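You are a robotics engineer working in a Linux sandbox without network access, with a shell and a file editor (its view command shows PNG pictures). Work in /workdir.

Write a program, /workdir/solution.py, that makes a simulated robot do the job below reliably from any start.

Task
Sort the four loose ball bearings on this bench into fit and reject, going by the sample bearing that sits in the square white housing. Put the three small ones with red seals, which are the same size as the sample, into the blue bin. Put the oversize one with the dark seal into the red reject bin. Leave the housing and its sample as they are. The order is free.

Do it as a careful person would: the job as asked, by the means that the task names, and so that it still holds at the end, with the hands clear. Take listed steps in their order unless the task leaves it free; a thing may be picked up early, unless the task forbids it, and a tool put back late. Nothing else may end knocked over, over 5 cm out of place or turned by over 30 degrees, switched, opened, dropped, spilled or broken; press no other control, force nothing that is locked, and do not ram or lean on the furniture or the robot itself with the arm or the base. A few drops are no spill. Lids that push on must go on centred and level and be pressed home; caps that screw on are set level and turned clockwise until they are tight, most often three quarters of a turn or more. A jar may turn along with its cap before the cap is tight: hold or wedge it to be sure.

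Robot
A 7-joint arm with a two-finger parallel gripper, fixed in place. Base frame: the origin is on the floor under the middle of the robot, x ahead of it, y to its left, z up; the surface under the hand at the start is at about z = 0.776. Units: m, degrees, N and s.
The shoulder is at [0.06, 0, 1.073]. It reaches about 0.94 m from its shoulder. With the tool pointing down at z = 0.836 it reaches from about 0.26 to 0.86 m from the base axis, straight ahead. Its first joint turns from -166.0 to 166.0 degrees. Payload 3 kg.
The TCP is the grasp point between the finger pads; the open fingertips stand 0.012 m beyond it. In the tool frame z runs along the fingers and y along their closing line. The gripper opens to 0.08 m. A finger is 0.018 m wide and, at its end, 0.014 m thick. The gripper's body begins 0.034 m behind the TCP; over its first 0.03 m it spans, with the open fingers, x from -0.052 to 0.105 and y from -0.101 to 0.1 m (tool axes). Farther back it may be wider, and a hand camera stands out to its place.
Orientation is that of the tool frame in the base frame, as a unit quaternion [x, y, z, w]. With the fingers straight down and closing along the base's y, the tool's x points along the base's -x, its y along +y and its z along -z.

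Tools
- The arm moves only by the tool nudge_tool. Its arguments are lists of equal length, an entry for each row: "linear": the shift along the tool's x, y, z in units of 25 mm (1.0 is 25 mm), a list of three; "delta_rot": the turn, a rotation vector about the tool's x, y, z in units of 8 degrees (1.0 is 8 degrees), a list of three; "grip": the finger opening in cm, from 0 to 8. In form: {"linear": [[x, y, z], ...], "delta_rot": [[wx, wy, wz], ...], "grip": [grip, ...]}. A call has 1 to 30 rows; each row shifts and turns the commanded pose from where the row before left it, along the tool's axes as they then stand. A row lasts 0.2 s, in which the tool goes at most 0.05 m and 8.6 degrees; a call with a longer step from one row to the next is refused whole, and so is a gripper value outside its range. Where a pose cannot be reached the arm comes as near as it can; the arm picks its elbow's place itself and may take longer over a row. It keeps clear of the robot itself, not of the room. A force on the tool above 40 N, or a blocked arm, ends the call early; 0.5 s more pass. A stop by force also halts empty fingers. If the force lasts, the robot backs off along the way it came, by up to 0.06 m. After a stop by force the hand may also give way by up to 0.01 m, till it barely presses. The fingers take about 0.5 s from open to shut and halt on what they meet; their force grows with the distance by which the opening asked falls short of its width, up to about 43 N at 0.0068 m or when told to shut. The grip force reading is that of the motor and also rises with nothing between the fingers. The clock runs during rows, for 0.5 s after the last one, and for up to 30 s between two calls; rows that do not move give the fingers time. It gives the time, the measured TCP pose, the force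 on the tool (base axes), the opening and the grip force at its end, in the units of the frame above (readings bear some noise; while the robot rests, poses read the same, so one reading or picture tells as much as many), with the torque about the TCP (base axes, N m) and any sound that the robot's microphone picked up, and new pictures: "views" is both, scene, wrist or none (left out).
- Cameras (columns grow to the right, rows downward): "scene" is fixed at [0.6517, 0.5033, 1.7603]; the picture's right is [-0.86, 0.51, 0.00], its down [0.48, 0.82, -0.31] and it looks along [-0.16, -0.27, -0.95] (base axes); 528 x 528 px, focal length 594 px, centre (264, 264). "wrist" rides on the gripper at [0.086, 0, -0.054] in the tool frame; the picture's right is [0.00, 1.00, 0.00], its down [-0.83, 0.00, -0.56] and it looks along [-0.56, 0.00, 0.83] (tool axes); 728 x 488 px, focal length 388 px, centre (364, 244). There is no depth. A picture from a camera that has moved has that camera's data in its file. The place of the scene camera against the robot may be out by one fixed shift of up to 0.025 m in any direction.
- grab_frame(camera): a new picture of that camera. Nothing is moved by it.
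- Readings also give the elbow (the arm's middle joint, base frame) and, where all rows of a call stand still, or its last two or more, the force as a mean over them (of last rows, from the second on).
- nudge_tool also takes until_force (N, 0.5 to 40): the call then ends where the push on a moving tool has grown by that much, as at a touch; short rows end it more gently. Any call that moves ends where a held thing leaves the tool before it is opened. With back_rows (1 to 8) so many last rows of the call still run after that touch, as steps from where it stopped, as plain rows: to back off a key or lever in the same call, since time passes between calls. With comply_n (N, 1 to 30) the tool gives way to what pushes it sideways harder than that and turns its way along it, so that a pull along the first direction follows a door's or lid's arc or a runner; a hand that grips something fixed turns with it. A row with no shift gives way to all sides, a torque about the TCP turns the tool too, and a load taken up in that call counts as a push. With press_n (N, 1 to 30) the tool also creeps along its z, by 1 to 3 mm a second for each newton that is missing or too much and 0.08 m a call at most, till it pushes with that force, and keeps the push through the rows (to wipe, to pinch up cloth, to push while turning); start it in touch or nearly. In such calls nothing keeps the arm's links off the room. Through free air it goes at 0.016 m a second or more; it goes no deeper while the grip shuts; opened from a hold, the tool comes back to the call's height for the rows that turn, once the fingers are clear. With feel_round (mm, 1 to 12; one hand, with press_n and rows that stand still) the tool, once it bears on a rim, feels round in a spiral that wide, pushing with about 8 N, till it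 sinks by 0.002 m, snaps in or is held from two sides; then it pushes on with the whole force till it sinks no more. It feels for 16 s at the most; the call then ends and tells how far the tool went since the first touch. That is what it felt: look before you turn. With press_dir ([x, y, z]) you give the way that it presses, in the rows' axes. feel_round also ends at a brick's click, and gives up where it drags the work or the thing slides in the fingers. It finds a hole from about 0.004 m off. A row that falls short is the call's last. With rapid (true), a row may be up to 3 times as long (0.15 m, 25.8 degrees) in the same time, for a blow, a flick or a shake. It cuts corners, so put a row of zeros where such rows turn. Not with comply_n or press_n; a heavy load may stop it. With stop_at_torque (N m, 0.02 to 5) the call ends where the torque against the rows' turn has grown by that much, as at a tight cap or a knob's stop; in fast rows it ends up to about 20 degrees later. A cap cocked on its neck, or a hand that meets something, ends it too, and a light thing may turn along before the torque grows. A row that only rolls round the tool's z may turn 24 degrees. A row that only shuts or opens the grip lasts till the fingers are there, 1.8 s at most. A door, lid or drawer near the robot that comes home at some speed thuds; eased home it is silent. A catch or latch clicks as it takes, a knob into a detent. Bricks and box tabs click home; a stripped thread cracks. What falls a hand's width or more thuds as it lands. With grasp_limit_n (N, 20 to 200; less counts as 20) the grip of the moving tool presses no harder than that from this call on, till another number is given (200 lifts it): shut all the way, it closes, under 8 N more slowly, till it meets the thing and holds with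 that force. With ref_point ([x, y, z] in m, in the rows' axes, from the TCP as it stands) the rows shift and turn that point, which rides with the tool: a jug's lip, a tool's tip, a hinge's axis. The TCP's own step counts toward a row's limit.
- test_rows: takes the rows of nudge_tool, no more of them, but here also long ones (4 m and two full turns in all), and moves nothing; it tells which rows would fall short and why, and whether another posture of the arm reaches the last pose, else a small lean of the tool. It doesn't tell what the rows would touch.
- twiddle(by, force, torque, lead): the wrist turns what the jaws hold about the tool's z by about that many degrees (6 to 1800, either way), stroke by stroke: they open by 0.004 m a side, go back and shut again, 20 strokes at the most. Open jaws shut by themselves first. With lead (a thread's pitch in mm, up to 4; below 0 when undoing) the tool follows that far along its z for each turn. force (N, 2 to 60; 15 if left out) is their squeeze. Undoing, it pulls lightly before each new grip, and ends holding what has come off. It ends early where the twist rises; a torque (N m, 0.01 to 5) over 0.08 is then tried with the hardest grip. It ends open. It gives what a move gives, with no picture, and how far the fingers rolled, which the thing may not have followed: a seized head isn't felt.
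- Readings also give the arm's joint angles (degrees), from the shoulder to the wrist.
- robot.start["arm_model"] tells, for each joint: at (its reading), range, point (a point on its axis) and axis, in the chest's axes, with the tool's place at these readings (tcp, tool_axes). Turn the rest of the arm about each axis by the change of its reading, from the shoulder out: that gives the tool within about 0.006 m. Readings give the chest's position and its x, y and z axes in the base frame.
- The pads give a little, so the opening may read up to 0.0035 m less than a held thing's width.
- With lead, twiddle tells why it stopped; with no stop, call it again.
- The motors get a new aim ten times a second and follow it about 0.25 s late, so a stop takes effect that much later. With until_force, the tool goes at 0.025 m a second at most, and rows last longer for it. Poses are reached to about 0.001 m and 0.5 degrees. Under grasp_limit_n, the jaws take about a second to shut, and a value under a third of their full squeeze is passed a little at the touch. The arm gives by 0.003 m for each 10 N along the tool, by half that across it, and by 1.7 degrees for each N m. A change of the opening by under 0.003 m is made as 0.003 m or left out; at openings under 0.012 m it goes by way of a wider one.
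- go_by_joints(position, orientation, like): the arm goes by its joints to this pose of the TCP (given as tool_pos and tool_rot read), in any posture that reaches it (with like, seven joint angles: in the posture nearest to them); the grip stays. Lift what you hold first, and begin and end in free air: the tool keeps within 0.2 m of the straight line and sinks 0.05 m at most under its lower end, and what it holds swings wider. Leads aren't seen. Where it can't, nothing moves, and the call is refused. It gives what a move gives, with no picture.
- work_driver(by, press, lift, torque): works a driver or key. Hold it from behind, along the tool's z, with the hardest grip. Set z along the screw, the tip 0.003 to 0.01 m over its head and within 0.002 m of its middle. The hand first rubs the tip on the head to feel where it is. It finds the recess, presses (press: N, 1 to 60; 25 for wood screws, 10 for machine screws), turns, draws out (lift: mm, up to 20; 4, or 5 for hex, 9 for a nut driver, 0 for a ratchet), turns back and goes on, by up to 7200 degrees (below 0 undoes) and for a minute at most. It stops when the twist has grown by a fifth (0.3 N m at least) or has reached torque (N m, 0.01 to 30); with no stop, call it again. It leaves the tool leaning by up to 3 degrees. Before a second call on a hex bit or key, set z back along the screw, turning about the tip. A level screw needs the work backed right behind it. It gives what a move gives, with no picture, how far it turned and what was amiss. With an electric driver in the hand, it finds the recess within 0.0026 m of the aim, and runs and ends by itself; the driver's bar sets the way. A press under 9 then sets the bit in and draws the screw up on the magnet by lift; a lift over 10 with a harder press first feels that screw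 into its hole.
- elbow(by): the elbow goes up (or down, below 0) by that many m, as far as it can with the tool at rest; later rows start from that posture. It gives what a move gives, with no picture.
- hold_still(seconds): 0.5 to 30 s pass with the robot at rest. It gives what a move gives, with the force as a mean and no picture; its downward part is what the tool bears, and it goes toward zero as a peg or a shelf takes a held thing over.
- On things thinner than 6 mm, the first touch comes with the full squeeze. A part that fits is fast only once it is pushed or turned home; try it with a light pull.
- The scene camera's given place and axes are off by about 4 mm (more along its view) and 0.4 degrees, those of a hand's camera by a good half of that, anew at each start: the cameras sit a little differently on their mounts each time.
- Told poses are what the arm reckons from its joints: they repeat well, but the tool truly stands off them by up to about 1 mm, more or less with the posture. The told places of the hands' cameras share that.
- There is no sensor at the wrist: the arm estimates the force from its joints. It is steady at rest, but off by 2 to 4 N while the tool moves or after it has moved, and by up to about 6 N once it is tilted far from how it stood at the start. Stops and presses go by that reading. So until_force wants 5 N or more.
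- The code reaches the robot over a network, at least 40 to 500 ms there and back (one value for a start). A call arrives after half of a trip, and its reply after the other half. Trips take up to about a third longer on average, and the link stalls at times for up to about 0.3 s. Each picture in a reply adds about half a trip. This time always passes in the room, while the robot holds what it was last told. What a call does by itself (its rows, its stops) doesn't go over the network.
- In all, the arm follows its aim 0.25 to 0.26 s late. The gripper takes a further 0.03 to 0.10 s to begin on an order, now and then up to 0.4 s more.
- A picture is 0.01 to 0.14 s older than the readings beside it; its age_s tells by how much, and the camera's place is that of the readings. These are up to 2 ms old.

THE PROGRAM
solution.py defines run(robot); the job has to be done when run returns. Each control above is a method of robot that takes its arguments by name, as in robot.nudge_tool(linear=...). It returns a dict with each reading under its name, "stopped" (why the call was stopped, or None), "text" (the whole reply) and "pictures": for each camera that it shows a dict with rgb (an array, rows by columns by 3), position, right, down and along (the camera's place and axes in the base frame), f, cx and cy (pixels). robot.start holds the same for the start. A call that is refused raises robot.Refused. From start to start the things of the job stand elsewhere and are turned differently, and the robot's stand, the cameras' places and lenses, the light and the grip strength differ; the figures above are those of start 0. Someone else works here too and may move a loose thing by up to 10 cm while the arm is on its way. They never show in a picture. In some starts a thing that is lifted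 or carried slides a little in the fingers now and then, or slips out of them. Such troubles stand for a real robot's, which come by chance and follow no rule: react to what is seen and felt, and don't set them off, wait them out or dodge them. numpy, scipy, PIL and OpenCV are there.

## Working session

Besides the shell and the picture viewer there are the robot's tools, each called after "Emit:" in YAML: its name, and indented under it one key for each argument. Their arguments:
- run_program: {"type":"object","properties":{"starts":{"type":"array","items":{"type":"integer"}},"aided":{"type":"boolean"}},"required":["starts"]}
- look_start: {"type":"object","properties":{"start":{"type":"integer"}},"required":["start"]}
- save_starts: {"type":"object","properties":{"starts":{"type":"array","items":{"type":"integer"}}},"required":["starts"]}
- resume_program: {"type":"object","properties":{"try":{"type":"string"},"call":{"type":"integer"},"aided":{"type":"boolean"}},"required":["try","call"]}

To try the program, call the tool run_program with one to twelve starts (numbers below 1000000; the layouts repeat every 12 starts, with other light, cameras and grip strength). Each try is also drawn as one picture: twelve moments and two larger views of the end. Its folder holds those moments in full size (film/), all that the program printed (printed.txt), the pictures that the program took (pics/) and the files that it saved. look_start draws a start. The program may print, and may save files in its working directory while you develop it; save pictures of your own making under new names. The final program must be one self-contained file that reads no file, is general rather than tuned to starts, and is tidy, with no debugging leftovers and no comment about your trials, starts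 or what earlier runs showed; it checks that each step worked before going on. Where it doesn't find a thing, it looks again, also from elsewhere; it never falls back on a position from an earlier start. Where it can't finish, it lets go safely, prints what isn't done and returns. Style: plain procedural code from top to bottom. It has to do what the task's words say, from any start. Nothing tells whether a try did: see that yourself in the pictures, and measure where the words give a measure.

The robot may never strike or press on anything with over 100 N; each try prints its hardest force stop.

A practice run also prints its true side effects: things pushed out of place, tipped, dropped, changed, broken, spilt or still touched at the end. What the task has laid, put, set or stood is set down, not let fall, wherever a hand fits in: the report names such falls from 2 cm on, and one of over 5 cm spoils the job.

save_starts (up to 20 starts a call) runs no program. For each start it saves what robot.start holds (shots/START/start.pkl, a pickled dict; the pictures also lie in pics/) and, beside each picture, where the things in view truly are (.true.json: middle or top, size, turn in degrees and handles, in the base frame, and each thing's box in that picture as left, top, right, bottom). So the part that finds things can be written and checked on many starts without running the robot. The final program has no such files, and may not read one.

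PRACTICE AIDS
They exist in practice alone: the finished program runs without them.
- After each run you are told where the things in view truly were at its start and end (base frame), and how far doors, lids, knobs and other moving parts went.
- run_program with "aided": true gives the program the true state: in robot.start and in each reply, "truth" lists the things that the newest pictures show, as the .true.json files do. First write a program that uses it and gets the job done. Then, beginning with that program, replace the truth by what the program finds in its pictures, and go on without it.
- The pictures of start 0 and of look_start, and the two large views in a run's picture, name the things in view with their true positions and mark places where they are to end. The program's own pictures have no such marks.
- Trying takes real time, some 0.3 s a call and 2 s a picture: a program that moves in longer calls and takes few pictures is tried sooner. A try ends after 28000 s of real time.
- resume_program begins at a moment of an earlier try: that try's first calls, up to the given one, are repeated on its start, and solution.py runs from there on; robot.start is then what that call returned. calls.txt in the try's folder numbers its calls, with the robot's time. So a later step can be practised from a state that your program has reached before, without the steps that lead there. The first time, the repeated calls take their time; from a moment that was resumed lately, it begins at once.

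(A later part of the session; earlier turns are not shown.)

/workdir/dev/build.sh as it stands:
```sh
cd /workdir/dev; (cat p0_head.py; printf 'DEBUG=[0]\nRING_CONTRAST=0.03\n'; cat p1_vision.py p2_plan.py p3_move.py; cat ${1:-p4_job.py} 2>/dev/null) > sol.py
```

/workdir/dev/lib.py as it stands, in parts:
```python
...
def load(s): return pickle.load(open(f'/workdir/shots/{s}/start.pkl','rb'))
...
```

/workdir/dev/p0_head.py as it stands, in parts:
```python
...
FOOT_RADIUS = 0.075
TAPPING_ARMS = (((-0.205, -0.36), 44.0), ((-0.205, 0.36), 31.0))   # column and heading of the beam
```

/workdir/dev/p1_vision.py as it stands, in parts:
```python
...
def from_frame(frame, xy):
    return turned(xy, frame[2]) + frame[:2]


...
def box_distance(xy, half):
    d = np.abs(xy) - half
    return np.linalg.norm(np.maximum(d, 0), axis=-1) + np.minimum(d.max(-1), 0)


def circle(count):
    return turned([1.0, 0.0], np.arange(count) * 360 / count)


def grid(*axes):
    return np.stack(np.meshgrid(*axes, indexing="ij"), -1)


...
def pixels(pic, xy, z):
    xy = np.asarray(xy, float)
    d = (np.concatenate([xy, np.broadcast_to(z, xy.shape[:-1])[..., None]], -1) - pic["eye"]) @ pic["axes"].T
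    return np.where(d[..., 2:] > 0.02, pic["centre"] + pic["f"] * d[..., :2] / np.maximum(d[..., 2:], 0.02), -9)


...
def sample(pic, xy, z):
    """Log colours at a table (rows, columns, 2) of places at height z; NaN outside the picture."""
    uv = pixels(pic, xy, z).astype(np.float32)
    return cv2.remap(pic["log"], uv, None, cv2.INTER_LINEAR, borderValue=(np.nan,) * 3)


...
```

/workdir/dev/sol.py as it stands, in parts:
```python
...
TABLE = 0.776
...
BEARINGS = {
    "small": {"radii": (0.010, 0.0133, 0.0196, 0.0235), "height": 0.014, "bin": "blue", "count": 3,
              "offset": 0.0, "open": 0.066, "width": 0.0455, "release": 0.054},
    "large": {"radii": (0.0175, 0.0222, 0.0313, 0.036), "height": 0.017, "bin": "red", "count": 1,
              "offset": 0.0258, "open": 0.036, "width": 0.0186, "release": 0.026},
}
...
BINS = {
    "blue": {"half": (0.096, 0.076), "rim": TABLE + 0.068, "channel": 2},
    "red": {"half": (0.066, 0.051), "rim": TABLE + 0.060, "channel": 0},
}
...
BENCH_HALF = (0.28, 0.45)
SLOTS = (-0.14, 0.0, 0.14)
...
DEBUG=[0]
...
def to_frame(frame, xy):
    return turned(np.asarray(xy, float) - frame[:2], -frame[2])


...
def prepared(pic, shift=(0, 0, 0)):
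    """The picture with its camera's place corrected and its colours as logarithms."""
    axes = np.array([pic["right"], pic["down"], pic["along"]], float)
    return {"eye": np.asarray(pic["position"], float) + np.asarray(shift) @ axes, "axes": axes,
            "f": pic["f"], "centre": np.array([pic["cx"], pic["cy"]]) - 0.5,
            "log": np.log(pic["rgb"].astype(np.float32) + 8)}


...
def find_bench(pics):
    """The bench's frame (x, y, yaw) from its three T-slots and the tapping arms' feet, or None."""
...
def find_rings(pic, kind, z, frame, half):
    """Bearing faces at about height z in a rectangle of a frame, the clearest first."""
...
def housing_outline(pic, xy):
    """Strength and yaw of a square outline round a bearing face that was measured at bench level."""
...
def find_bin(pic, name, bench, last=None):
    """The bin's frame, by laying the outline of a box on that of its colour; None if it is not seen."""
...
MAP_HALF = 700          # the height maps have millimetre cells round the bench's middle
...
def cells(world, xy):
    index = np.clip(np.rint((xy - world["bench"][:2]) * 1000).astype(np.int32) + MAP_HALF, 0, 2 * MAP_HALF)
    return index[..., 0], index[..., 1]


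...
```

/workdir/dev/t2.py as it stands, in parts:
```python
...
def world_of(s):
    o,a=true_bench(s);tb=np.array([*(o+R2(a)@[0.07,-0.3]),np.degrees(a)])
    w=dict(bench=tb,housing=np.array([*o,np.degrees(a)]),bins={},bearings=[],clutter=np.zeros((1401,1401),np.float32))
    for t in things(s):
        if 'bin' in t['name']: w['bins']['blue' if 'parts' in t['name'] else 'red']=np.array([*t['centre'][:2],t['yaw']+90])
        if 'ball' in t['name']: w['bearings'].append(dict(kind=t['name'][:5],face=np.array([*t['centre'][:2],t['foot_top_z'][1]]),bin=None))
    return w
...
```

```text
truly, parts that move: first housing bearing slides from 0 (shut) to 12 (open) mm: 0 at the start, 0 to 0 on the way, 0 at the end; second bench rear tapping arm housing turns from -110 (shut) to 110 (open) degrees: 0 at the start, 0 to 0 on the way, 0 at the end; second bench front tapping arm elbow turns from -77 (shut) to 223 (open) degrees: -0 at the start, -0 to -0 on the way, -0 at the end; second bench front tapping arm housing turns from -110 (shut) to 110 (open) degrees: 0 at the start, 0 to 0 on the way, 0 at the end; second bench front tapping arm gas spring rod turns from -80 (shut) to 80 (open) degrees: -0 at the start, -0 to -0 on the way, -0 at the end; second bench front tapping arm power switch turns from 0 (shut) to 90 (open) degrees: 0 at the start, 0 to 0 on the way, 0 at the end
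2 1 [-3. -0.  3.  0. -0. -0.  0.] [ 0.6 -1.1  0.3 -0.  -0.1  0.1]
2 1 [ 2.  0. -2. -0.  1.  0. -0.] [ 0.5  0.3 -0.7 -0.2  0.1 -0.2]
2 1 [-3. -0.  3.  0. -0. -0. -0.] [ 0.  -0.8  0.   0.2  0.   0.2]
2 3 [ 3.  1. -4. -0.  1.  1. -1.] [ 0.7  0.8  0.3 -0.2 -0.  -0.2]
3 10 [-1. -0.  1.  1. -1. -1. -0.] [-0.6 -1.1 -0.1  0.4 -0.1 -0.2]

start 7: the program ran to its end; ended at 19 s after 11 calls; force stops 0; side effects: none; picture: runs/008_start7/film.png
truly, at the start (base frame, m): small ball bearing middle [0.484, 0.462, 0.783], turned -117.0 degrees; parts bin middle [0.315, 0.302, 0.81], turned 160.0 degrees; large ball bearing middle [0.507, 0.647, 0.784], turned 110.0 degrees; reject bin middle [0.473, 0.114, 0.806], turned -126.0 degrees; small ball bearing middle [0.346, 0.691, 0.783], turned 105.0 degrees; small ball bearing middle [0.404, 0.575, 0.783], turned -2.0 degrees; second bench front tapping arm power switch middle [0.6, 0.104, 1.19], turned to 0.0 degrees (shut 0.0, open 90.0); second bench front tapping arm housing middle [0.602, 0.259, 1.095], turned to 0.0 degrees (shut -110.0, open 110.0)
truly, at the end (base frame, m): small ball bearing middle [0.484, 0.462, 0.783], turned -117.0 degrees; parts bin middle [0.315, 0.302, 0.81], turned 160.0 degrees; large ball bearing middle [0.507, 0.647, 0.784], turned 110.0 degrees; reject bin middle [0.473, 0.114, 0.806], turned -126.0 degrees; small ball bearing middle [0.346, 0.691, 0.783], turned 105.0 degrees; small ball bearing middle [0.404, 0.575, 0.783], turned -2.0 degrees; first housing bearing middle [0.226, 0.552, 0.805], slid to 0.0 (shut 0.0, open 0.012); bearing housing middle [0.226, 0.552, 0.788], turned 45.0 degrees; gas spring middle [0.289, 0.756, 0.787], turned 47.0 degrees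; second bench rear tapping arm housing middle [0.154, 0.761, 1.095], turned to 0.0 degrees (shut -110.0, open 110.0); second bench rear tapping arm power switch middle [0.116, 0.61, 1.19], turned to 0.0 degrees (shut 0.0, open 90.0); second bench front tapping arm elbow middle [0.613, 0.551, 1.24], turned to -0.0 degrees (shut -77.0, open 223.0); shop rag middle [0.636, 0.461, 0.788], its own corners [[0.612, 0.534, 0.793], [0.702, 0.505, 0.777], [0.624, 0.408, 0.777], [0.568, 0.421, 0.777]], 36% lying open; second bench front tapping arm housing middle [0.602, 0.259, 1.095], turned to 0.0 degrees (shut -110.0, open 110.0)
truly, parts that move: second bench front tapping arm power switch turns from 0 (shut) to 90 (open) degrees: 0 at the start, 0 to 0 on the way, 0 at the end; second bench front tapping arm housing turns from -110 (shut) to 110 (open) degrees: 0 at the start, 0 to 0 on the way, 0 at the end; second bench front tapping arm elbow turns from -77 (shut) to 223 (open) degrees: -0 at the start, -0 to -0 on the way, -0 at the end; second bench rear tapping arm power switch turns from 0 (shut) to 90 (open) degrees: 0 at the start, 0 to 0 on the way, 0 at the end; first housing bearing slides from 0 (shut) to 12 (open) mm: 0 at the start, 0 to 0 on the way, 0 at the end; second bench rear tapping arm housing turns from -110 (shut) to 110 (open) degrees: 0 at the start, 0 to 0 on the way, 0 at the end
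2 1 [-1.  0.  1. -0.  0.  0. -0.] [-0.3  0.9  0.4  0.3  0.1  0.3]
2 1 [-0.  0.  0. -0. -0.  0.  0.] [ 1.1 -1.1  1.3 -0.5  0.1 -0.3]
2 1 [-0. -0.  0.  0. -0. -0. -0.] [ 0.4 -0.4 -1.4  0.2 -0.2  0.1]
2 3 [ 0.  0. -0. -0.  0.  0. -0.] [-0.4  0.5  0.3 -0.   0.1 -0. ]
2 2 [ 0.  0. -0. -0. -0.  0. -0.] [ 0.  -0.1 -0.4  0.   0.3  0.2]

start 8: the program ran to its end; ended at 21 s after 11 calls; force stops 0; side effects: none; picture: runs/008_start8/film.png
truly, at the start (base frame, m): small ball bearing middle [0.483, 0.44, 0.783], turned -37.0 degrees; parts bin middle [0.263, 0.353, 0.81], turned 101.0 degrees; large ball bearing middle [0.546, 0.652, 0.784], turned 77.0 degrees; reject bin middle [0.414, 0.152, 0.806], turned -160.0 degrees; small ball bearing middle [0.334, 0.69, 0.783], turned -49.0 degrees; small ball bearing middle [0.393, 0.595, 0.783], turned -95.0 degrees; second bench rear tapping arm power switch middle [0.116, 0.61, 1.19], turned to 0.0 degrees (shut 0.0, open 90.0); first housing bearing middle [0.226, 0.551, 0.805], slid to 0.0 (shut 0.0, open 0.012); bearing housing middle [0.226, 0.551, 0.788], turned 45.0 degrees; second bench rear tapping arm housing middle [0.154, 0.761, 1.095], turned to 0.0 degrees (shut -110.0, open 110.0)
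truly, at the end (base frame, m): small ball bearing middle [0.483, 0.44, 0.783], turned -37.0 degrees; parts bin middle [0.263, 0.353, 0.81], turned 101.0 degrees; large ball bearing middle [0.546, 0.652, 0.784], turned 77.0 degrees; reject bin middle [0.414, 0.152, 0.806], turned -160.0 degrees; small ball bearing middle [0.334, 0.69, 0.783], turned -49.0 degrees; small ball bearing middle [0.393, 0.595, 0.783], turned -95.0 degrees; first housing bearing middle [0.226, 0.551, 0.805], slid to 0.0 (shut 0.0, open 0.012); bearing housing middle [0.226, 0.551, 0.788], turned 45.0 degrees; gas spring middle [0.289, 0.755, 0.787], turned 47.0 degrees; second bench rear tapping arm housing middle [0.154, 0.761, 1.095], turned to 0.0 degrees (shut -110.0, open 110.0); second bench rear tapping arm power switch middle [0.116, 0.61, 1.19], turned to 0.0 degrees (shut 0.0, open 90.0); second bench front tapping arm elbow middle [0.613, 0.551, 1.24], turned to -0.0 degrees (shut -77.0, open 223.0); shop rag middle [0.636, 0.461, 0.788], its own corners [[0.612, 0.534, 0.793], [0.702, 0.505, 0.777], [0.624, 0.408, 0.777], [0.568, 0.421, 0.777]], 36% lying open; second bench front tapping arm housing middle [0.602, 0.259, 1.095], turned to 0.0 degrees (shut -110.0, open 110.0); second bench right drawer middle [0.43, 0.637, 0.602], slid to 0.0 (shut 0.0, open 0.38)
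truly, parts that move: second bench rear tapping arm power switch turns from 0 (shut) to 90 (open) degrees: 0 at the start, 0 to 0 on the way, 0 at the end; first housing bearing slides from 0 (shut) to 12 (open) mm: 0 at the start, 0 to 0 on the way, 0 at the end; second bench rear tapping arm housing turns from -110 (shut) to 110 (open) degrees: 0 at the start, 0 to 0 on the way, 0 at the end; second bench front tapping arm elbow turns from -77 (shut) to 223 (open) degrees: -0 at the start, -0 to -0 on the way, -0 at the end; second bench front tapping arm housing turns from -110 (shut) to 110 (open) degrees: 0 at the start, 0 to 0 on the way, 0 at the end; second bench front tapping arm power switch turns from 0 (shut) to 90 (open) degrees: 0 at the start, 0 to 0 on the way, 0 at the end; second bench right drawer slides from 0 (shut) to 380 (open) mm: 0 at the start, 0 to 0 on the way, 0 at the end
2 1 [-4.  0.  4. -0.  0.  0.  0.] [ 0.7  0.7 -0.8 -0.1  0.3  0. ]
2 1 [ 1.  0. -2. -0.  1.  0. -0.] [ 0.5  0.1  0.9 -0.2 -0.   0.1]
2 1 [-2. -0.  3.  0. -1. -0.  0.] [ 1.1 -0.7  0.2 -0.  -0.3 -0.4]
2 3 [ 3.  0. -3. -0.  2.  0. -1.] [-0.8  0.9 -0.8  0.1  0.5  0.1]
3 7 [-1. -0.  1.  0. -1. -0.  0.] [-0.  -0.1 -0.8  0.3  0.2 -0.3]

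start 9: the program ran to its end; ended at 20 s after 11 calls; force stops 0; side effects: none; picture: runs/008_start9/film.png
truly, at the start (base frame, m): small ball bearing middle [0.634, -0.005, 0.783], turned 32.0 degrees; parts bin middle [0.413, -0.009, 0.81], turned -93.0 degrees; large ball bearing middle [0.82, 0.07, 0.784], turned 120.0 degrees; reject bin middle [0.467, -0.202, 0.806], turned 52.0 degrees; small ball bearing middle [0.772, 0.261, 0.783], turned 117.0 degrees; small ball bearing middle [0.697, 0.183, 0.783], turned 171.0 degrees; second bench front tapping arm housing middle [0.609, -0.242, 1.095], turned to 0.0 degrees (shut -110.0, open 110.0); second bench front tapping arm power switch middle [0.498, -0.35, 1.19], turned to 0.0 degrees (shut 0.0, open 90.0); second bench front tapping arm elbow middle [0.823, -0.044, 1.24], turned to -0.0 degrees (shut -77.0, open 223.0); second bench front tapping arm gas spring rod middle [0.872, -0.134, 1.285], turned to -0.0 degrees (shut -80.0, open 80.0); shop rag middle [0.776, -0.123, 0.788], its own corners [[0.811, -0.055, 0.793], [0.853, -0.139, 0.777], [0.73, -0.153, 0.777], [0.7, -0.104, 0.777]], 36% lying open
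truly, at the end (base frame, m): small ball bearing middle [0.634, -0.005, 0.783], turned 32.0 degrees; parts bin middle [0.413, -0.009, 0.81], turned -93.0 degrees; large ball bearing middle [0.82, 0.07, 0.784], turned 120.0 degrees; reject bin middle [0.467, -0.202, 0.806], turned 52.0 degrees; small ball bearing middle [0.772, 0.261, 0.783], turned 117.0 degrees; small ball bearing middle [0.697, 0.183, 0.783], turned 171.0 degrees; first housing bearing middle [0.55, 0.23, 0.805], slid to 0.0 (shut 0.0, open 0.012); bearing housing middle [0.55, 0.23, 0.788], turned 0.0 degrees; gas spring middle [0.739, 0.33, 0.787], turned 2.0 degrees; second bench rear tapping arm housing middle [0.646, 0.429, 1.095], turned to 0.0 degrees (shut -110.0, open 110.0); second bench rear tapping arm power switch middle [0.514, 0.349, 1.19], turned to 0.0 degrees (shut 0.0, open 90.0); second bench front tapping arm elbow middle [0.823, -0.044, 1.24], turned to -0.0 degrees (shut -77.0, open 223.0); shop rag middle [0.776, -0.123, 0.788], its own corners [[0.811, -0.055, 0.793], [0.853, -0.139, 0.777], [0.73, -0.153, 0.777], [0.7, -0.104, 0.777]], 36% lying open; second bench front tapping arm housing middle [0.609, -0.242, 1.095], turned to 0.0 degrees (shut -110.0, open 110.0); second bench front tapping arm gas spring rod middle [0.872, -0.134, 1.285], turned to -0.0 degrees (shut -80.0, open 80.0)
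truly, parts that move: second bench front tapping arm housing turns from -110 (shut) to 110 (open) degrees: 0 at the start, 0 to 0 on the way, 0 at the end; second bench front tapping arm power switch turns from 0 (shut) to 90 (open) degrees: 0 at the start, 0 to 0 on the way, 0 at the end; second bench front tapping arm elbow turns from -77 (shut) to 223 (open) degrees: -0 at the start, -0 to -0 on the way, -0 at the end; second bench front tapping arm gas spring rod turns from -80 (shut) to 80 (open) degrees: -0 at the start, -0 to -0 on the way, -0 at the end; second bench rear tapping arm power switch turns from 0 (shut) to 90 (open) degrees: 0 at the start, 0 to 0 on the way, 0 at the end; first housing bearing slides from 0 (shut) to 12 (open) mm: 0 at the start, 0 to 0 on the way, 0 at the end; second bench rear tapping arm housing turns from -110 (shut) to 110 (open) degrees: 0 at the start, 0 to 0 on the way, 0 at the end
2 0 [-0.  0.  0. -0.  0.  0.  0.] [-0.1  0.4  0.4  0.   0.1  0.2]
2 1 [-0.  0.  0. -0. -0.  0. -0.] [ 0.7 -1.   0.1 -0.1  0.1  0.1]
2 1 [-0. -0.  0.  0. -0. -0.  0.] [-0.1 -0.7  0.1 -0.1 -0.5 -0.3]
2 2 [ 0.  0. -0. -0.  0.  0.  0.] [-0.1  0.6 -1.6 -0.1  0.2 -0.3]
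3 6 [ 0. -0. -0.  0. -0. -0. -0.] [ 0.  -0.1  0.4  0.2 -0.  -0.1]

start 10: the program ran to its end; ended at 19 s after 11 calls; force stops 0; side effects: none; picture: runs/008_start10/film.png
truly, at the start (base frame, m): small ball bearing middle [0.521, 0.407, 0.783], turned 150.0 degrees; parts bin middle [0.306, 0.269, 0.81], turned -124.0 degrees; large ball bearing middle [0.571, 0.543, 0.784], turned 79.0 degrees; reject bin middle [0.569, 0.15, 0.806], turned 136.0 degrees; small ball bearing middle [0.553, 0.684, 0.783], turned -4.0 degrees; small ball bearing middle [0.448, 0.52, 0.783], turned -86.0 degrees; second bench front tapping arm housing middle [0.638, 0.224, 1.095], turned to 0.0 degrees (shut -110.0, open 110.0); second bench front tapping arm power switch middle [0.635, 0.069, 1.19], turned to 0.0 degrees (shut 0.0, open 90.0); second bench front tapping arm elbow middle [0.648, 0.515, 1.24], turned to -0.0 degrees (shut -77.0, open 223.0); second bench rear tapping arm power switch middle [0.152, 0.575, 1.19], turned to 0.0 degrees (shut 0.0, open 90.0); first housing bearing middle [0.262, 0.516, 0.805], slid to 0.0 (shut 0.0, open 0.012); second bench front tapping arm gas spring rod middle [0.747, 0.486, 1.285], turned to -0.0 degrees (shut -80.0, open 80.0); bearing housing middle [0.262, 0.516, 0.788], turned 45.0 degrees
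truly, at the end (base frame, m): small ball bearing middle [0.521, 0.407, 0.783], turned 150.0 degrees; parts bin middle [0.306, 0.269, 0.81], turned -124.0 degrees; large ball bearing middle [0.571, 0.543, 0.784], turned 79.0 degrees; reject bin middle [0.569, 0.15, 0.806], turned 136.0 degrees; small ball bearing middle [0.553, 0.684, 0.783], turned -4.0 degrees; small ball bearing middle [0.448, 0.52, 0.783], turned -86.0 degrees; first housing bearing middle [0.262, 0.516, 0.805], slid to 0.0 (shut 0.0, open 0.012); bearing housing middle [0.262, 0.516, 0.788], turned 45.0 degrees; gas spring middle [0.324, 0.72, 0.787], turned 47.0 degrees; second bench rear tapping arm housing middle [0.189, 0.725, 1.095], turned to 0.0 degrees (shut -110.0, open 110.0); second bench rear tapping arm power switch middle [0.152, 0.575, 1.19], turned to 0.0 degrees (shut 0.0, open 90.0); second bench front tapping arm elbow middle [0.648, 0.515, 1.24], turned to -0.0 degrees (shut -77.0, open 223.0); shop rag middle [0.671, 0.426, 0.788], its own corners [[0.647, 0.499, 0.793], [0.737, 0.47, 0.777], [0.66, 0.373, 0.777], [0.604, 0.386, 0.777]], 36% lying open; second bench front tapping arm housing middle [0.638, 0.224, 1.095], turned to 0.0 degrees (shut -110.0, open 110.0); second bench right drawer middle [0.466, 0.602, 0.602], slid to 0.0 (shut 0.0, open 0.38)
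truly, parts that move: second bench front tapping arm housing turns from -110 (shut) to 110 (open) degrees: 0 at the start, 0 to 0 on the way, 0 at the end; second bench front tapping arm power switch turns from 0 (shut) to 90 (open) degrees: 0 at the start, 0 to 0 on the way, 0 at the end; second bench front tapping arm elbow turns from -77 (shut) to 223 (open) degrees: -0 at the start, -0 to -0 on the way, -0 at the end; second bench rear tapping arm power switch turns from 0 (shut) to 90 (open) degrees: 0 at the start, 0 to 0 on the way, 0 at the end; first housing bearing slides from 0 (shut) to 12 (open) mm: 0 at the start, 0 to 0 on the way, 0 at the end; second bench front tapping arm gas spring rod turns from -80 (shut) to 80 (open) degrees: -0 at the start, -0 to -0 on the way, -0 at the end; second bench rear tapping arm housing turns from -110 (shut) to 110 (open) degrees: 0 at the start, 0 to 0 on the way, 0 at the end; second bench right drawer slides from 0 (shut) to 380 (open) mm: 0 at the start, 0 to 0 on the way, 0 at the end
2 1 [-1.  0.  1.  0.  0. -0.  0.] [-0.2  0.6 -0.4 -0.1 -0.   0.2]
2 1 [ 1. -0. -1. -0.  0.  0. -0.] [ 0.9 -0.9 -0.3 -0.2 -0.  -0.4]
2 1 [-1. -0.  1.  0.  0. -0. -0.] [ 0.2 -0.2 -0.6  0.2  0.   0.3]
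2 3 [-1.  0.  1. -0. -0.  0. -0.] [-0.2  0.4  0.   0.1  0.2 -0.1]
2 5 [ 1. -0. -1.  0.  0. -0. -0.] [-0.2  0.3 -0.7  0.2  0.2 -0.3]

start 11: the program ran to its end; ended at 23 s after 11 calls; force stops 0; side effects: none; picture: runs/008_start11/film.png
truly, at the start (base frame, m): small ball bearing middle [0.711, 0.05, 0.783], turned -32.0 degrees; parts bin middle [0.485, 0.075, 0.81], turned 106.0 degrees; large ball bearing middle [0.801, 0.074, 0.784], turned 91.0 degrees; reject bin middle [0.627, -0.198, 0.806], turned 177.0 degrees; small ball bearing middle [0.86, 0.23, 0.783], turned -52.0 degrees; small ball bearing middle [0.775, 0.19, 0.783], turned 44.0 degrees; second bench front tapping arm housing middle [0.659, -0.242, 1.095], turned to 0.0 degrees (shut -110.0, open 110.0); second bench front tapping arm power switch middle [0.548, -0.35, 1.19], turned to 0.0 degrees (shut 0.0, open 90.0); second bench rear tapping arm power switch middle [0.564, 0.349, 1.19], turned to 0.0 degrees (shut 0.0, open 90.0); first housing bearing middle [0.6, 0.23, 0.805], slid to 0.0 (shut 0.0, open 0.012); second bench front tapping arm elbow middle [0.873, -0.044, 1.24], turned to -0.0 degrees (shut -77.0, open 223.0); bearing housing middle [0.6, 0.23, 0.788], turned 0.0 degrees
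truly, at the end (base frame, m): small ball bearing middle [0.711, 0.05, 0.783], turned -32.0 degrees; parts bin middle [0.485, 0.075, 0.81], turned 106.0 degrees; large ball bearing middle [0.801, 0.074, 0.784], turned 91.0 degrees; reject bin middle [0.627, -0.198, 0.806], turned 177.0 degrees; small ball bearing middle [0.86, 0.23, 0.783], turned -52.0 degrees; small ball bearing middle [0.775, 0.19, 0.783], turned 44.0 degrees; first housing bearing middle [0.6, 0.23, 0.805], slid to 0.0 (shut 0.0, open 0.012); bearing housing middle [0.6, 0.23, 0.788], turned 0.0 degrees; gas spring middle [0.789, 0.33, 0.787], turned 2.0 degrees; second bench rear tapping arm housing middle [0.696, 0.429, 1.095], turned to 0.0 degrees (shut -110.0, open 110.0); second bench rear tapping arm power switch middle [0.564, 0.349, 1.19], turned to 0.0 degrees (shut 0.0, open 90.0); second bench front tapping arm elbow middle [0.873, -0.044, 1.24], turned to -0.0 degrees (shut -77.0, open 223.0); shop rag middle [0.826, -0.123, 0.788], its own corners [[0.861, -0.055, 0.793], [0.903, -0.139, 0.777], [0.78, -0.153, 0.777], [0.75, -0.104, 0.777]], 36% lying open; second bench front tapping arm housing middle [0.659, -0.242, 1.095], turned to 0.0 degrees (shut -110.0, open 110.0)
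truly, parts that move: second bench front tapping arm housing turns from -110 (shut) to 110 (open) degrees: 0 at the start, 0 to 0 on the way, 0 at the end; second bench front tapping arm power switch turns from 0 (shut) to 90 (open) degrees: 0 at the start, 0 to 0 on the way, 0 at the end; second bench rear tapping arm power switch turns from 0 (shut) to 90 (open) degrees: 0 at the start, 0 to 0 on the way, 0 at the end; first housing bearing slides from 0 (shut) to 12 (open) mm: 0 at the start, 0 to 0 on the way, 0 at the end; second bench front tapping arm elbow turns from -77 (shut) to 223 (open) degrees: -0 at the start, -0 to -0 on the way, -0 at the end; second bench rear tapping arm housing turns from -110 (shut) to 110 (open) degrees: 0 at the start, 0 to 0 on the way, 0 at the end
2 1 [ 0.  0. -0. -0.  0.  0. -0.] [0.9 0.4 0.5 0.  0.1 0.2]
2 1 [ 0. -0. -0.  0. -0.  0.  0.] [-0.5 -0.6 -0.3 -0.2  0.1 -0.3]
2 1 [-0.  0. -0.  0.  0. -0. -0.] [ 0.3 -0.6 -1.4  0.2 -0.1  0.3]
2 3 [ 0. -0. -0.  0.  0. -0. -0.] [-0.3 -0.7 -0.6  0.3  0.1  0.1]
3 7 [ 0.  0. -1.  0.  0. -0. -0.] [ 0.2 -0.1 -0.8 -0.   0.1  0. ]
```

```bash
cd /workdir/dev; cat > m1.py <<'E'
from lib import *
import sys
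rows=[]
for s in (1,5,8):
    b,sh,out=pickle.load(open(f'/workdir/runs/008_start{s}/looks.pkl','rb'))
    rows.append(np.hstack([cv2.resize(o['rgb'],None,fx=0.75,fy=0.75,interpolation=cv2.INTER_AREA) for o in out[:3]]))
Image.fromarray(np.vstack(rows)).save('/tmp/m.png')
E
python3 m1.py
```

```text
(no output)
```

View /tmp/m.png

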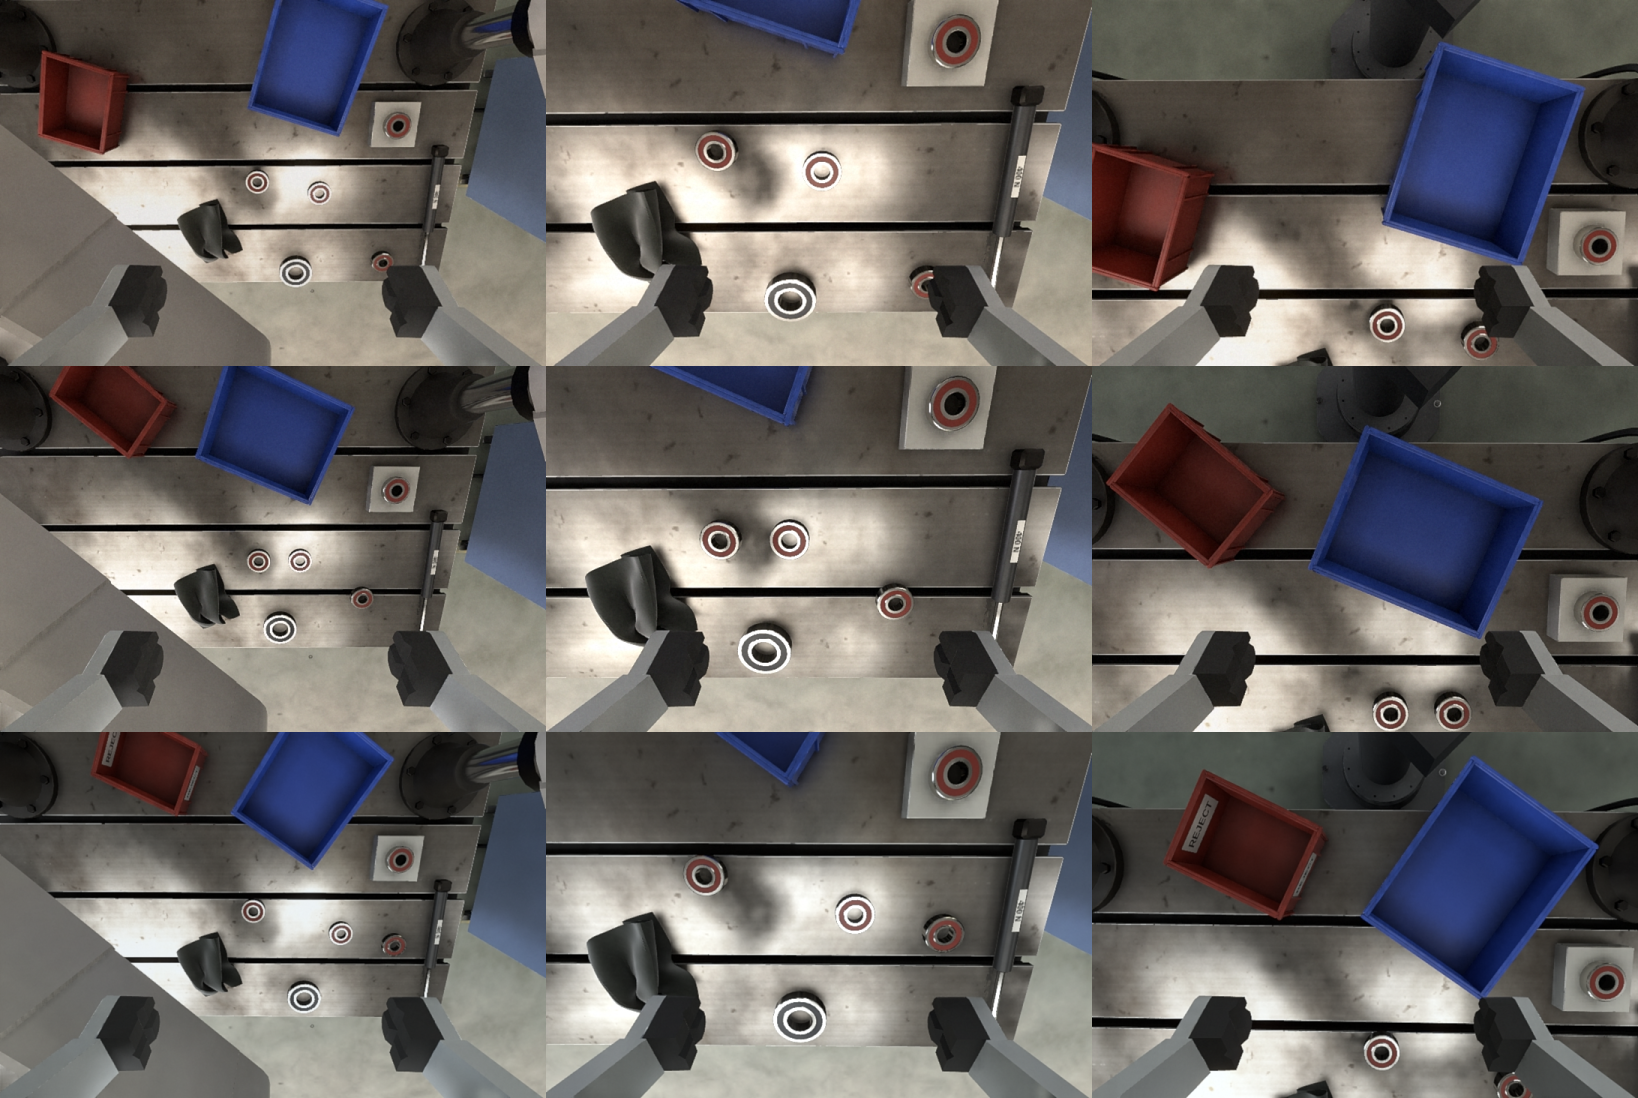

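```bash
cd /workdir/dev; cat > t3.py <<'E'
from lib import *
import sol,time,sys
from t2 import world_of
np.set_printoptions(suppress=True,linewidth=200)
for s in range(12):
    b,sh,out=pickle.load(open(f'/workdir/runs/008_start{s}/looks.pkl','rb'))
    w=world_of(s);tb=w['bench']
    for k,o in enumerate(out):
        if o is None or k not in map(int,sys.argv[1]): continue
        pic=sol.prepared(o,sh);line='%2d %d '%(s,k)
        if k==0:
            nb=sol.find_bench([pic]);line+='bench %s %s'%(None if nb is None else np.round(np.r_[sol.to_frame(tb,nb[:2])*1000,nb[2]-tb[2]],1),np.round(sol.DEBUG[-1],2))
        for name in ('blue','red'):
            t0=time.time();sol.DEBUG.append((0,0));f=sol.find_bin(pic,name,tb);t=w['bins'][name]
            line+=' %s %s %s'%(name,None if f is None else np.round(np.r_[(f-t)[:2]*1000,(f[2]-t[2]+90)%180-90],1),np.round(sol.DEBUG[-1],2))
        print(line,'%.1fs'%(time.time()-t0));line='      '
        for kind in ('small','large'):
            t0=time.time()
            for xy,c in sol.find_rings(pic,kind,sol.TABLE+sol.BEARINGS[kind]['height'],tb,sol.BENCH_HALF):
                d=[np.linalg.norm(xy-b['face'][:2]) for b in w['bearings'] if b['kind']==kind]
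                tag='%.1f'%(min(d)*1000) if min(d)<0.015 else 'SAMPLE' if np.linalg.norm(xy-w['housing'][:2])<0.05 else 'FALSE%s'%np.round(sol.to_frame(tb,xy),2)
                line+=' %s[%s c%.2f%s]'%(kind[0],tag,c,' h%.2f'%sol.housing_outline(pic,xy)[0] if kind=='small' else '')
        print(line,'%.1fs'%(time.time()-t0))
E
python3 t3.py 0
```

```text
 0 0 bench [ 6.5  1.4 -0.1] [75.25  0.22  0.09] blue [ 0.6 -0.1 -0.3] [0.98 0.  ] red [-0.4 -0.8  0.3] [0.95 0.  ] 0.7s
       s[1.5 c1.38 h0.06] s[1.7 c0.99 h0.05] s[SAMPLE c0.85 h0.49] s[2.0 c0.49 h0.05] l[1.9 c0.96] l[FALSE[0.07 0.06] c0.11] 0.3s
 1 0 bench [ 5.1  2.9 -0.1] [70.57  0.2   0.08] blue [ 0.4  1.5 -0.3] [0.98 0.  ] red [0.1 1.4 0.1] [0.96 0.01] 0.6s
       s[0.9 c1.74 h0.07] s[1.9 c1.22 h0.03] s[SAMPLE c0.85 h0.50] s[2.3 c0.77 h0.04] l[2.0 c0.99] l[FALSE[0.04 0.05] c0.03] 0.2s
 2 0 bench [5.6 2.8 0.1] [69.02  0.2   0.08] blue [-1.2  2.7  0.4] [0.95 0.  ] red [-3.1  1.9  0. ] [0.99 0.  ] 0.5s
       s[3.6 c0.94 h0.02] s[4.6 c0.89 h0.02] s[6.1 c0.77 h0.03] s[SAMPLE c0.66 h0.50] l[4.9 c0.84] 0.3s
 3 0 bench [4.5 1.2 0.1] [74.84  0.26  0.1 ] blue [-0.7 -1.   0.1] [0.98 0.  ] red [ 1.3 -1.   0. ] [1. 0.] 0.6s
       s[0.5 c1.31 h0.04] s[0.5 c1.20 h0.06] s[SAMPLE c0.84 h0.50] s[1.4 c0.78 h0.03] l[0.6 c1.05] 0.2s
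 4 0 bench [ 5.8 -1.2  0.2] [76.48  0.21  0.06] blue [ 2.5 -2.2  0.5] [0.99 0.  ] red [ 3.3 -2.  -0.8] [0.78 0.02] 0.5s
       s[2.0 c1.52 h0.04] s[2.5 c1.45 h0.03] s[2.4 c1.13 h0.04] s[SAMPLE c0.89 h0.50] l[2.0 c1.18] 0.2s
 5 0 bench [5.  3.8 0.1] [75.63  0.22  0.08] blue [-1.9  1.5  0.5] [0.97 0.  ] red [-0.7  1.8  0.2] [0.97 0.  ] 0.5s
       s[3.0 c1.75 h0.07] s[3.1 c1.41 h0.03] s[3.4 c0.97 h0.05] s[SAMPLE c0.86 h0.50] l[3.2 c1.10] l[FALSE[0.07 0.06] c0.12] 0.2s
 6 0 bench [ 5.9 -1.3  0. ] [77.06  0.19  0.07] blue [-0.2 -0.8  0.4] [0.98 0.  ] red [ 1.  -1.  -0.3] [0.97 0.  ] 0.8s
       s[1.4 c1.51 h0.04] s[0.8 c1.44 h0.04] s[0.7 c0.86 h0.05] s[SAMPLE c0.80 h0.50] l[0.7 c1.12] 0.3s
 7 0 bench [ 6.1 -1.9 -0.1] [80.31  0.23  0.12] blue [-0.   0.   0.2] [0.99 0.  ] red [ 2.4 -0.8  0.5] [0.82 0.01] 0.7s
       s[1.5 c1.58 h0.07] s[1.2 c1.17 h0.03] s[SAMPLE c0.85 h0.50] s[1.5 c0.60 h0.06] l[2.0 c1.01] l[FALSE[0.11 0.31] c0.10] l[FALSE[0.05 0.05] c0.03] 0.2s
 8 0 bench [ 9.6  2.7 -0.1] [77.15  0.23  0.09] blue [ 0.   4.8 -0.3] [0.96 0.  ] red [-0.4  4.2  0.4] [0.63 0.  ] 0.4s
       s[5.3 c1.72 h0.06] s[6.7 c1.36 h0.03] s[SAMPLE c0.88 h0.50] s[7.7 c0.55 h0.04] l[6.9 c1.08] 0.3s
 9 0 bench [ 6.4  1.7 -0. ] [74.69  0.22  0.09] blue [0.3 1.  0.1] [0.96 0.  ] red [ 0.1  0.6 -0.2] [0.99 0.  ] 0.6s
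       s[1.5 c1.41 h0.04] s[2.4 c1.07 h0.04] s[SAMPLE c0.83 h0.50] s[2.5 c0.72 h0.05] l[2.2 c0.98] 0.3s
10 0 bench [ 4.3 -0.  -0. ] [72.98  0.2   0.07] blue [0.1 0.8 0.2] [0.99 0.  ] red [-1.5 -1.   0.6] [0.99 0.  ] 0.5s
       s[1.0 c1.79 h0.08] s[0.9 c1.46 h0.02] s[0.9 c1.27 h0.02] s[SAMPLE c0.86 h0.50] l[0.1 c0.99] l[FALSE[0.03 0.04] c0.04] 0.2s
11 0 bench [5.9 1.4 0.1] [72.38  0.22  0.09] blue [-0.1  0.3  0. ] [0.99 0.  ] red [-0.2 -0.  -0.2] [0.87 0.  ] 0.5s
       s[0.6 c1.39 h0.05] s[0.9 c1.02 h0.05] s[1.2 c0.91 h0.04] s[SAMPLE c0.89 h0.50] l[1.0 c1.10] 0.2s
```

```bash
cd /workdir/dev; sed -i 's/((-0.205, -0.36), 44.0), ((-0.205, 0.36), 31.0)/((-0.21, -0.36), 44.0), ((-0.21, 0.36), 31.0)/' p0_head.py; sed -i 's/@\[0.07,-0.3\]/@[0.075,-0.3]/' t1.py t2.py; sed -i 's/RING_CONTRAST=0.03/RING_CONTRAST=0.15/' build.sh; sh build.sh collect.py; python3 t3.py 1234 | grep -v '^ *[0-9.]*s$' | cut -c1-170 | awk 'NR<=64'
```

```text
 0 1  blue None [0 0] red [ 1.   1.9 -1.5] [0.95 0.01] 0.8s
       s[1.3 c1.44 h0.07] s[1.2 c1.43 h0.03] s[1.7 c0.83 h0.06] s[SAMPLE c0.34 h0.33] l[1.8 c0.97] 0.2s
 0 2  blue [ 1.   1.1 -0.2] [0.96 0.  ] red [ 0.5  0.  -0. ] [0.97 0.  ] 0.5s
       s[2.2 c1.58 h0.02] s[SAMPLE c0.89 h0.39] 0.2s
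 0 3  blue None [0 0] red [ 0.8  1.9 -1.2] [0.62 0.08] 0.6s
       s[1.3 c1.22 h0.05] 0.2s
 0 4  blue [-0.7  0.6 -0.8] [0.98 0.  ] red None [0 0] 0.0s
       s[1.2 c1.14 h0.07] s[1.0 c1.03 h0.06] s[SAMPLE c0.20 h0.47] l[1.4 c0.52] 0.2s
 1 1  blue [ -8.4 -25.3  89.9] [1. 0.] red None [0 0] 0.0s
       s[0.2 c1.31 h0.08] s[1.1 c1.23 h0.06] s[SAMPLE c0.36 h0.33] l[1.7 c0.84] 0.2s
 1 2  blue [ 1.2  1.7 -0.2] [0.99 0.  ] red [ 0.9  2.1 -1.8] [0.82 0.05] 0.4s
       s[1.3 c1.65 h0.07] s[2.5 c0.93 h0.05] s[SAMPLE c0.53 h0.41] 0.2s
 1 3  blue None [0 0] red [-18.8  35.7   0.5] [0.6  0.01] 0.7s
       s[0.5 c1.29 h0.08] s[1.1 c1.25 h0.01] 0.2s
 2 1  blue None [0 0] red None [0 0] 0.0s
       s[1.6 c1.50 h0.06] s[3.9 c1.17 h0.04] s[2.3 c1.04 h0.03] l[2.6 c0.78] 0.2s
 2 2  blue [-1.6  1.3  0.5] [0.96 0.  ] red [-3.1  0.7 -0.8] [0.84 0.02] 0.6s
       s[SAMPLE c0.52 h0.42] 0.2s
 2 3  blue None [0 0] red [-0.6  0.   0.2] [0.54 0.01] 0.4s
       s[2.1 c1.30 h0.06] s[3.0 c1.02 h0.03] l[4.8 c0.38] 0.2s
 2 4  blue [-16.3  13.9 -88.9] [0.59 0.  ] red None [0 0] 0.1s
       s[0.8 c1.13 h0.05] s[1.7 c1.06 h0.05] s[2.1 c0.29 h0.04] s[SAMPLE c0.19 h0.46] l[1.4 c0.69] 0.2s
 3 1  blue [-12.3  23.5 -89.9] [1. 0.] red None [0 0] 0.0s
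       s[0.5 c1.32 h0.06] s[0.3 c1.32 h0.04] s[0.6 c1.08 h0.02] s[SAMPLE c0.45 h0.50] l[0.7 c0.98] 0.2s
 3 2  blue [-1.8 -0.   0.2] [1. 0.] red [ 1.  -0.2  0.2] [0.98 0.  ] 0.7s
       s[SAMPLE c0.88 h0.35] 0.3s
 3 3  blue None [0 0] red [  8.7  12.1 -88.9] [0.65 0.  ] 0.6s
       s[0.9 c1.39 h0.06] s[1.1 c1.03 h0.02] 0.3s
 3 4  blue [-0.7 -0.5 -0.7] [0.99 0.  ] red None [0 0] 0.1s
       s[0.8 c1.41 h0.06] s[1.3 c1.35 h0.06] s[0.3 c0.82 h0.04] s[SAMPLE c0.15 h0.50] l[1.2 c0.94] 0.3s
 4 1  blue [ 29.8  -4.8 -89.9] [1. 0.] red None [0 0] 0.1s
       s[2.2 c1.50 h0.09] s[1.5 c1.46 h0.05] s[1.2 c1.44 h0.04] s[SAMPLE c0.30 h0.33] l[1.6 c0.87] 0.3s
 4 2  blue [ 1.2 -2.   0.6] [1. 0.] red [ 1.9 -2.   0.6] [0.66 0.04] 0.5s
       s[1.3 c1.73 h0.05] s[SAMPLE c0.65 h0.40] 0.2s
 4 3  blue [ 2.2 -4.   1. ] [1. 0.] red [ 1.  -5.2 -0.8] [0.4  0.04] 0.5s
       s[1.0 c1.13 h0.05] l[1.7 c0.85] 0.3s
 4 4  blue None [0 0] red None [0 0] 0.1s
       s[0.8 c1.29 h0.05] s[1.4 c1.17 h0.05] s[0.8 c0.96 h0.05] s[SAMPLE c0.18 h0.49] l[0.9 c0.92] 0.3s
 5 1  blue None [0 0] red None [0 0] 0.1s
       s[1.7 c1.50 h0.05] s[1.7 c1.50 h0.04] s[1.7 c1.24 h0.05] s[SAMPLE c0.20 h0.33] l[1.5 c0.93] 0.2s
 5 2  blue [-1.2  1.2  0.5] [1. 0.] red [-0.3  1.1 -0. ] [0.98 0.  ] 0.7s
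       s[1.8 c1.67 h0.03] s[2.4 c1.52 h0.02] s[SAMPLE c0.48 h0.37] 0.2s
 5 3  blue [ 11.8 -27.9   1. ] [0.88 0.  ] red [-15.1  20.4 -25.4] [0.52 0.  ] 0.7s
       s[1.1 c1.48 h0.03] s[0.9 c1.34 h0.05] l[1.3 c0.44] 0.2s
 5 4  blue [-26.7  10.9 -89.5] [1. 0.] red None [0 0] 0.1s
       s[1.2 c1.49 h0.06] s[0.9 c0.92 h0.06] l[0.9 c0.97] 0.3s
 6 1  blue [ 1.3 -0.4  0.4] [1. 0.] red None [0 0] 0.1s
       s[1.6 c1.58 h0.07] s[0.8 c1.44 h0.05] s[1.1 c0.97 h0.05] s[SAMPLE c0.22 h0.33] l[1.1 c1.03] 0.3s
 6 2  blue [0.7 0.1 0. ] [0.94 0.  ] red [ 1.  -0.9 -0.4] [0.95 0.  ] 0.7s
       s[SAMPLE c0.43 h0.40] 0.3s
 6 3  blue [ 2.1 -2.   0.3] [1. 0.] red [ -0.5  16.7 -89.3] [0.35 0.  ] 0.7s
       s[1.7 c1.46 h0.07] 0.3s
 6 4  blue [-28.4   2.4 -89.7] [1. 0.] red None [0 0] 0.0s
       s[1.7 c1.21 h0.06] s[0.9 c1.15 h0.05] s[1.1 c1.04 h0.05] l[1.0 c0.84] 0.2s
 7 1  blue None [0 0] red None [0 0] 0.0s
       s[1.1 c1.39 h0.09] s[0.6 c1.25 h0.04] s[1.1 c0.84 h0.07] s[SAMPLE c0.36 h0.33] l[1.7 c0.95] 0.2s
 7 2  blue [-0.3 -0.3  0.3] [0.99 0.  ] red [ 2.  -0.5  0.4] [0.95 0.  ] 0.5s
       s[2.2 c1.63 h0.05] s[1.8 c0.84 h0.04] s[SAMPLE c0.69 h0.37] 0.2s
 7 3  blue [ 0.3 -0.7  0.2] [1. 0.] red [ 5.   8.9 -4.9] [0.55 0.  ] 0.9s
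       s[1.0 c1.20 h0.11] 0.2s
 7 4  blue [23.6 12.3 89.8] [1. 0.] red None [0 0] 0.1s
       s[0.9 c1.40 h0.05] s[1.7 c0.91 h0.07] l[2.1 c0.83] 0.3s
 8 1  blue None [0 0] red None [0 0] 0.1s
       s[4.1 c1.31 h0.04] s[2.9 c1.22 h0.06] s[5.5 c0.84 h0.05] s[SAMPLE c0.18 h0.33] l[4.4 c0.93] 0.2s
```

```bash
cd /workdir/dev; cat >> p1_vision.py <<'E'


def rim_in_view(pic, name, frame):
    """The share of the bin's rim that lies within the picture."""
    rim = circle(40) / np.abs(circle(40)).max(1, keepdims=True) * BINS[name]["half"]
    uv = pixels(pic, from_frame(frame, rim), BINS[name]["rim"])
    return np.mean(((uv > 0) & (uv < pic["log"].shape[1::-1])).all(1))


def find_clutter(pic, world):
    """Height map of the dark things on the bench, such as a rag, that the fingers should keep off."""
    places = grid(*[np.arange(-MAP_HALF, MAP_HALF + 1) / 1000] * 2) + world["bench"][:2]
    local, light = to_frame(world["bench"], places), sample(pic, places, TABLE + 0.012).max(-1)
    open_top = (box_distance(local, BENCH_HALF) < -0.02) & (np.abs(local[..., :1] - SLOTS).min(-1) > 0.014)
    for bearing in world["bearings"]:
        open_top &= np.linalg.norm(places - bearing["face"][:2], axis=-1) > BEARINGS[bearing["kind"]]["radii"][3] + 0.012
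    dark = (open_top & (light < np.nanmedian(light[open_top]) - 0.7)).astype(np.uint8)
    dark = cv2.morphologyEx(dark, cv2.MORPH_OPEN, np.ones((5, 5), np.uint8))
    return cv2.dilate(dark, cv2.getStructuringElement(cv2.MORPH_ELLIPSE, (31, 31))) * np.float32(TABLE + 0.04)
E
cat > m2.py <<'E'
from lib import *
import sol,time
from t2 import world_of
T=[]
for s in (0,1,5,8):
    b,sh,out=pickle.load(open(f'/workdir/runs/008_start{s}/looks.pkl','rb'))
    w=world_of(s);pic=sol.prepared(out[0],sh);t0=time.time();c=sol.find_clutter(pic,w);print(time.time()-t0)
    places=sol.from_frame(w['bench'],sol.grid(np.arange(-.32,.32,.002),np.arange(-.48,.48,.002)))
    im=np.nan_to_num(np.exp(sol.sample(pic,places,0.788))-8).clip(0,255).astype(np.uint8)
    m=c[sol.cells(w,places)]>0;im[m,1]=np.minimum(255,im[m,1].astype(int)+70);T.append(im)
Image.fromarray(np.vstack([np.hstack(T[:2]),np.hstack(T[2:])])).save('/tmp/m.png')
E
sh build.sh collect.py; python3 m2.py
```

```text
1.3412203788757324
1.2978003025054932
1.2109296321868896
1.137017011642456
```

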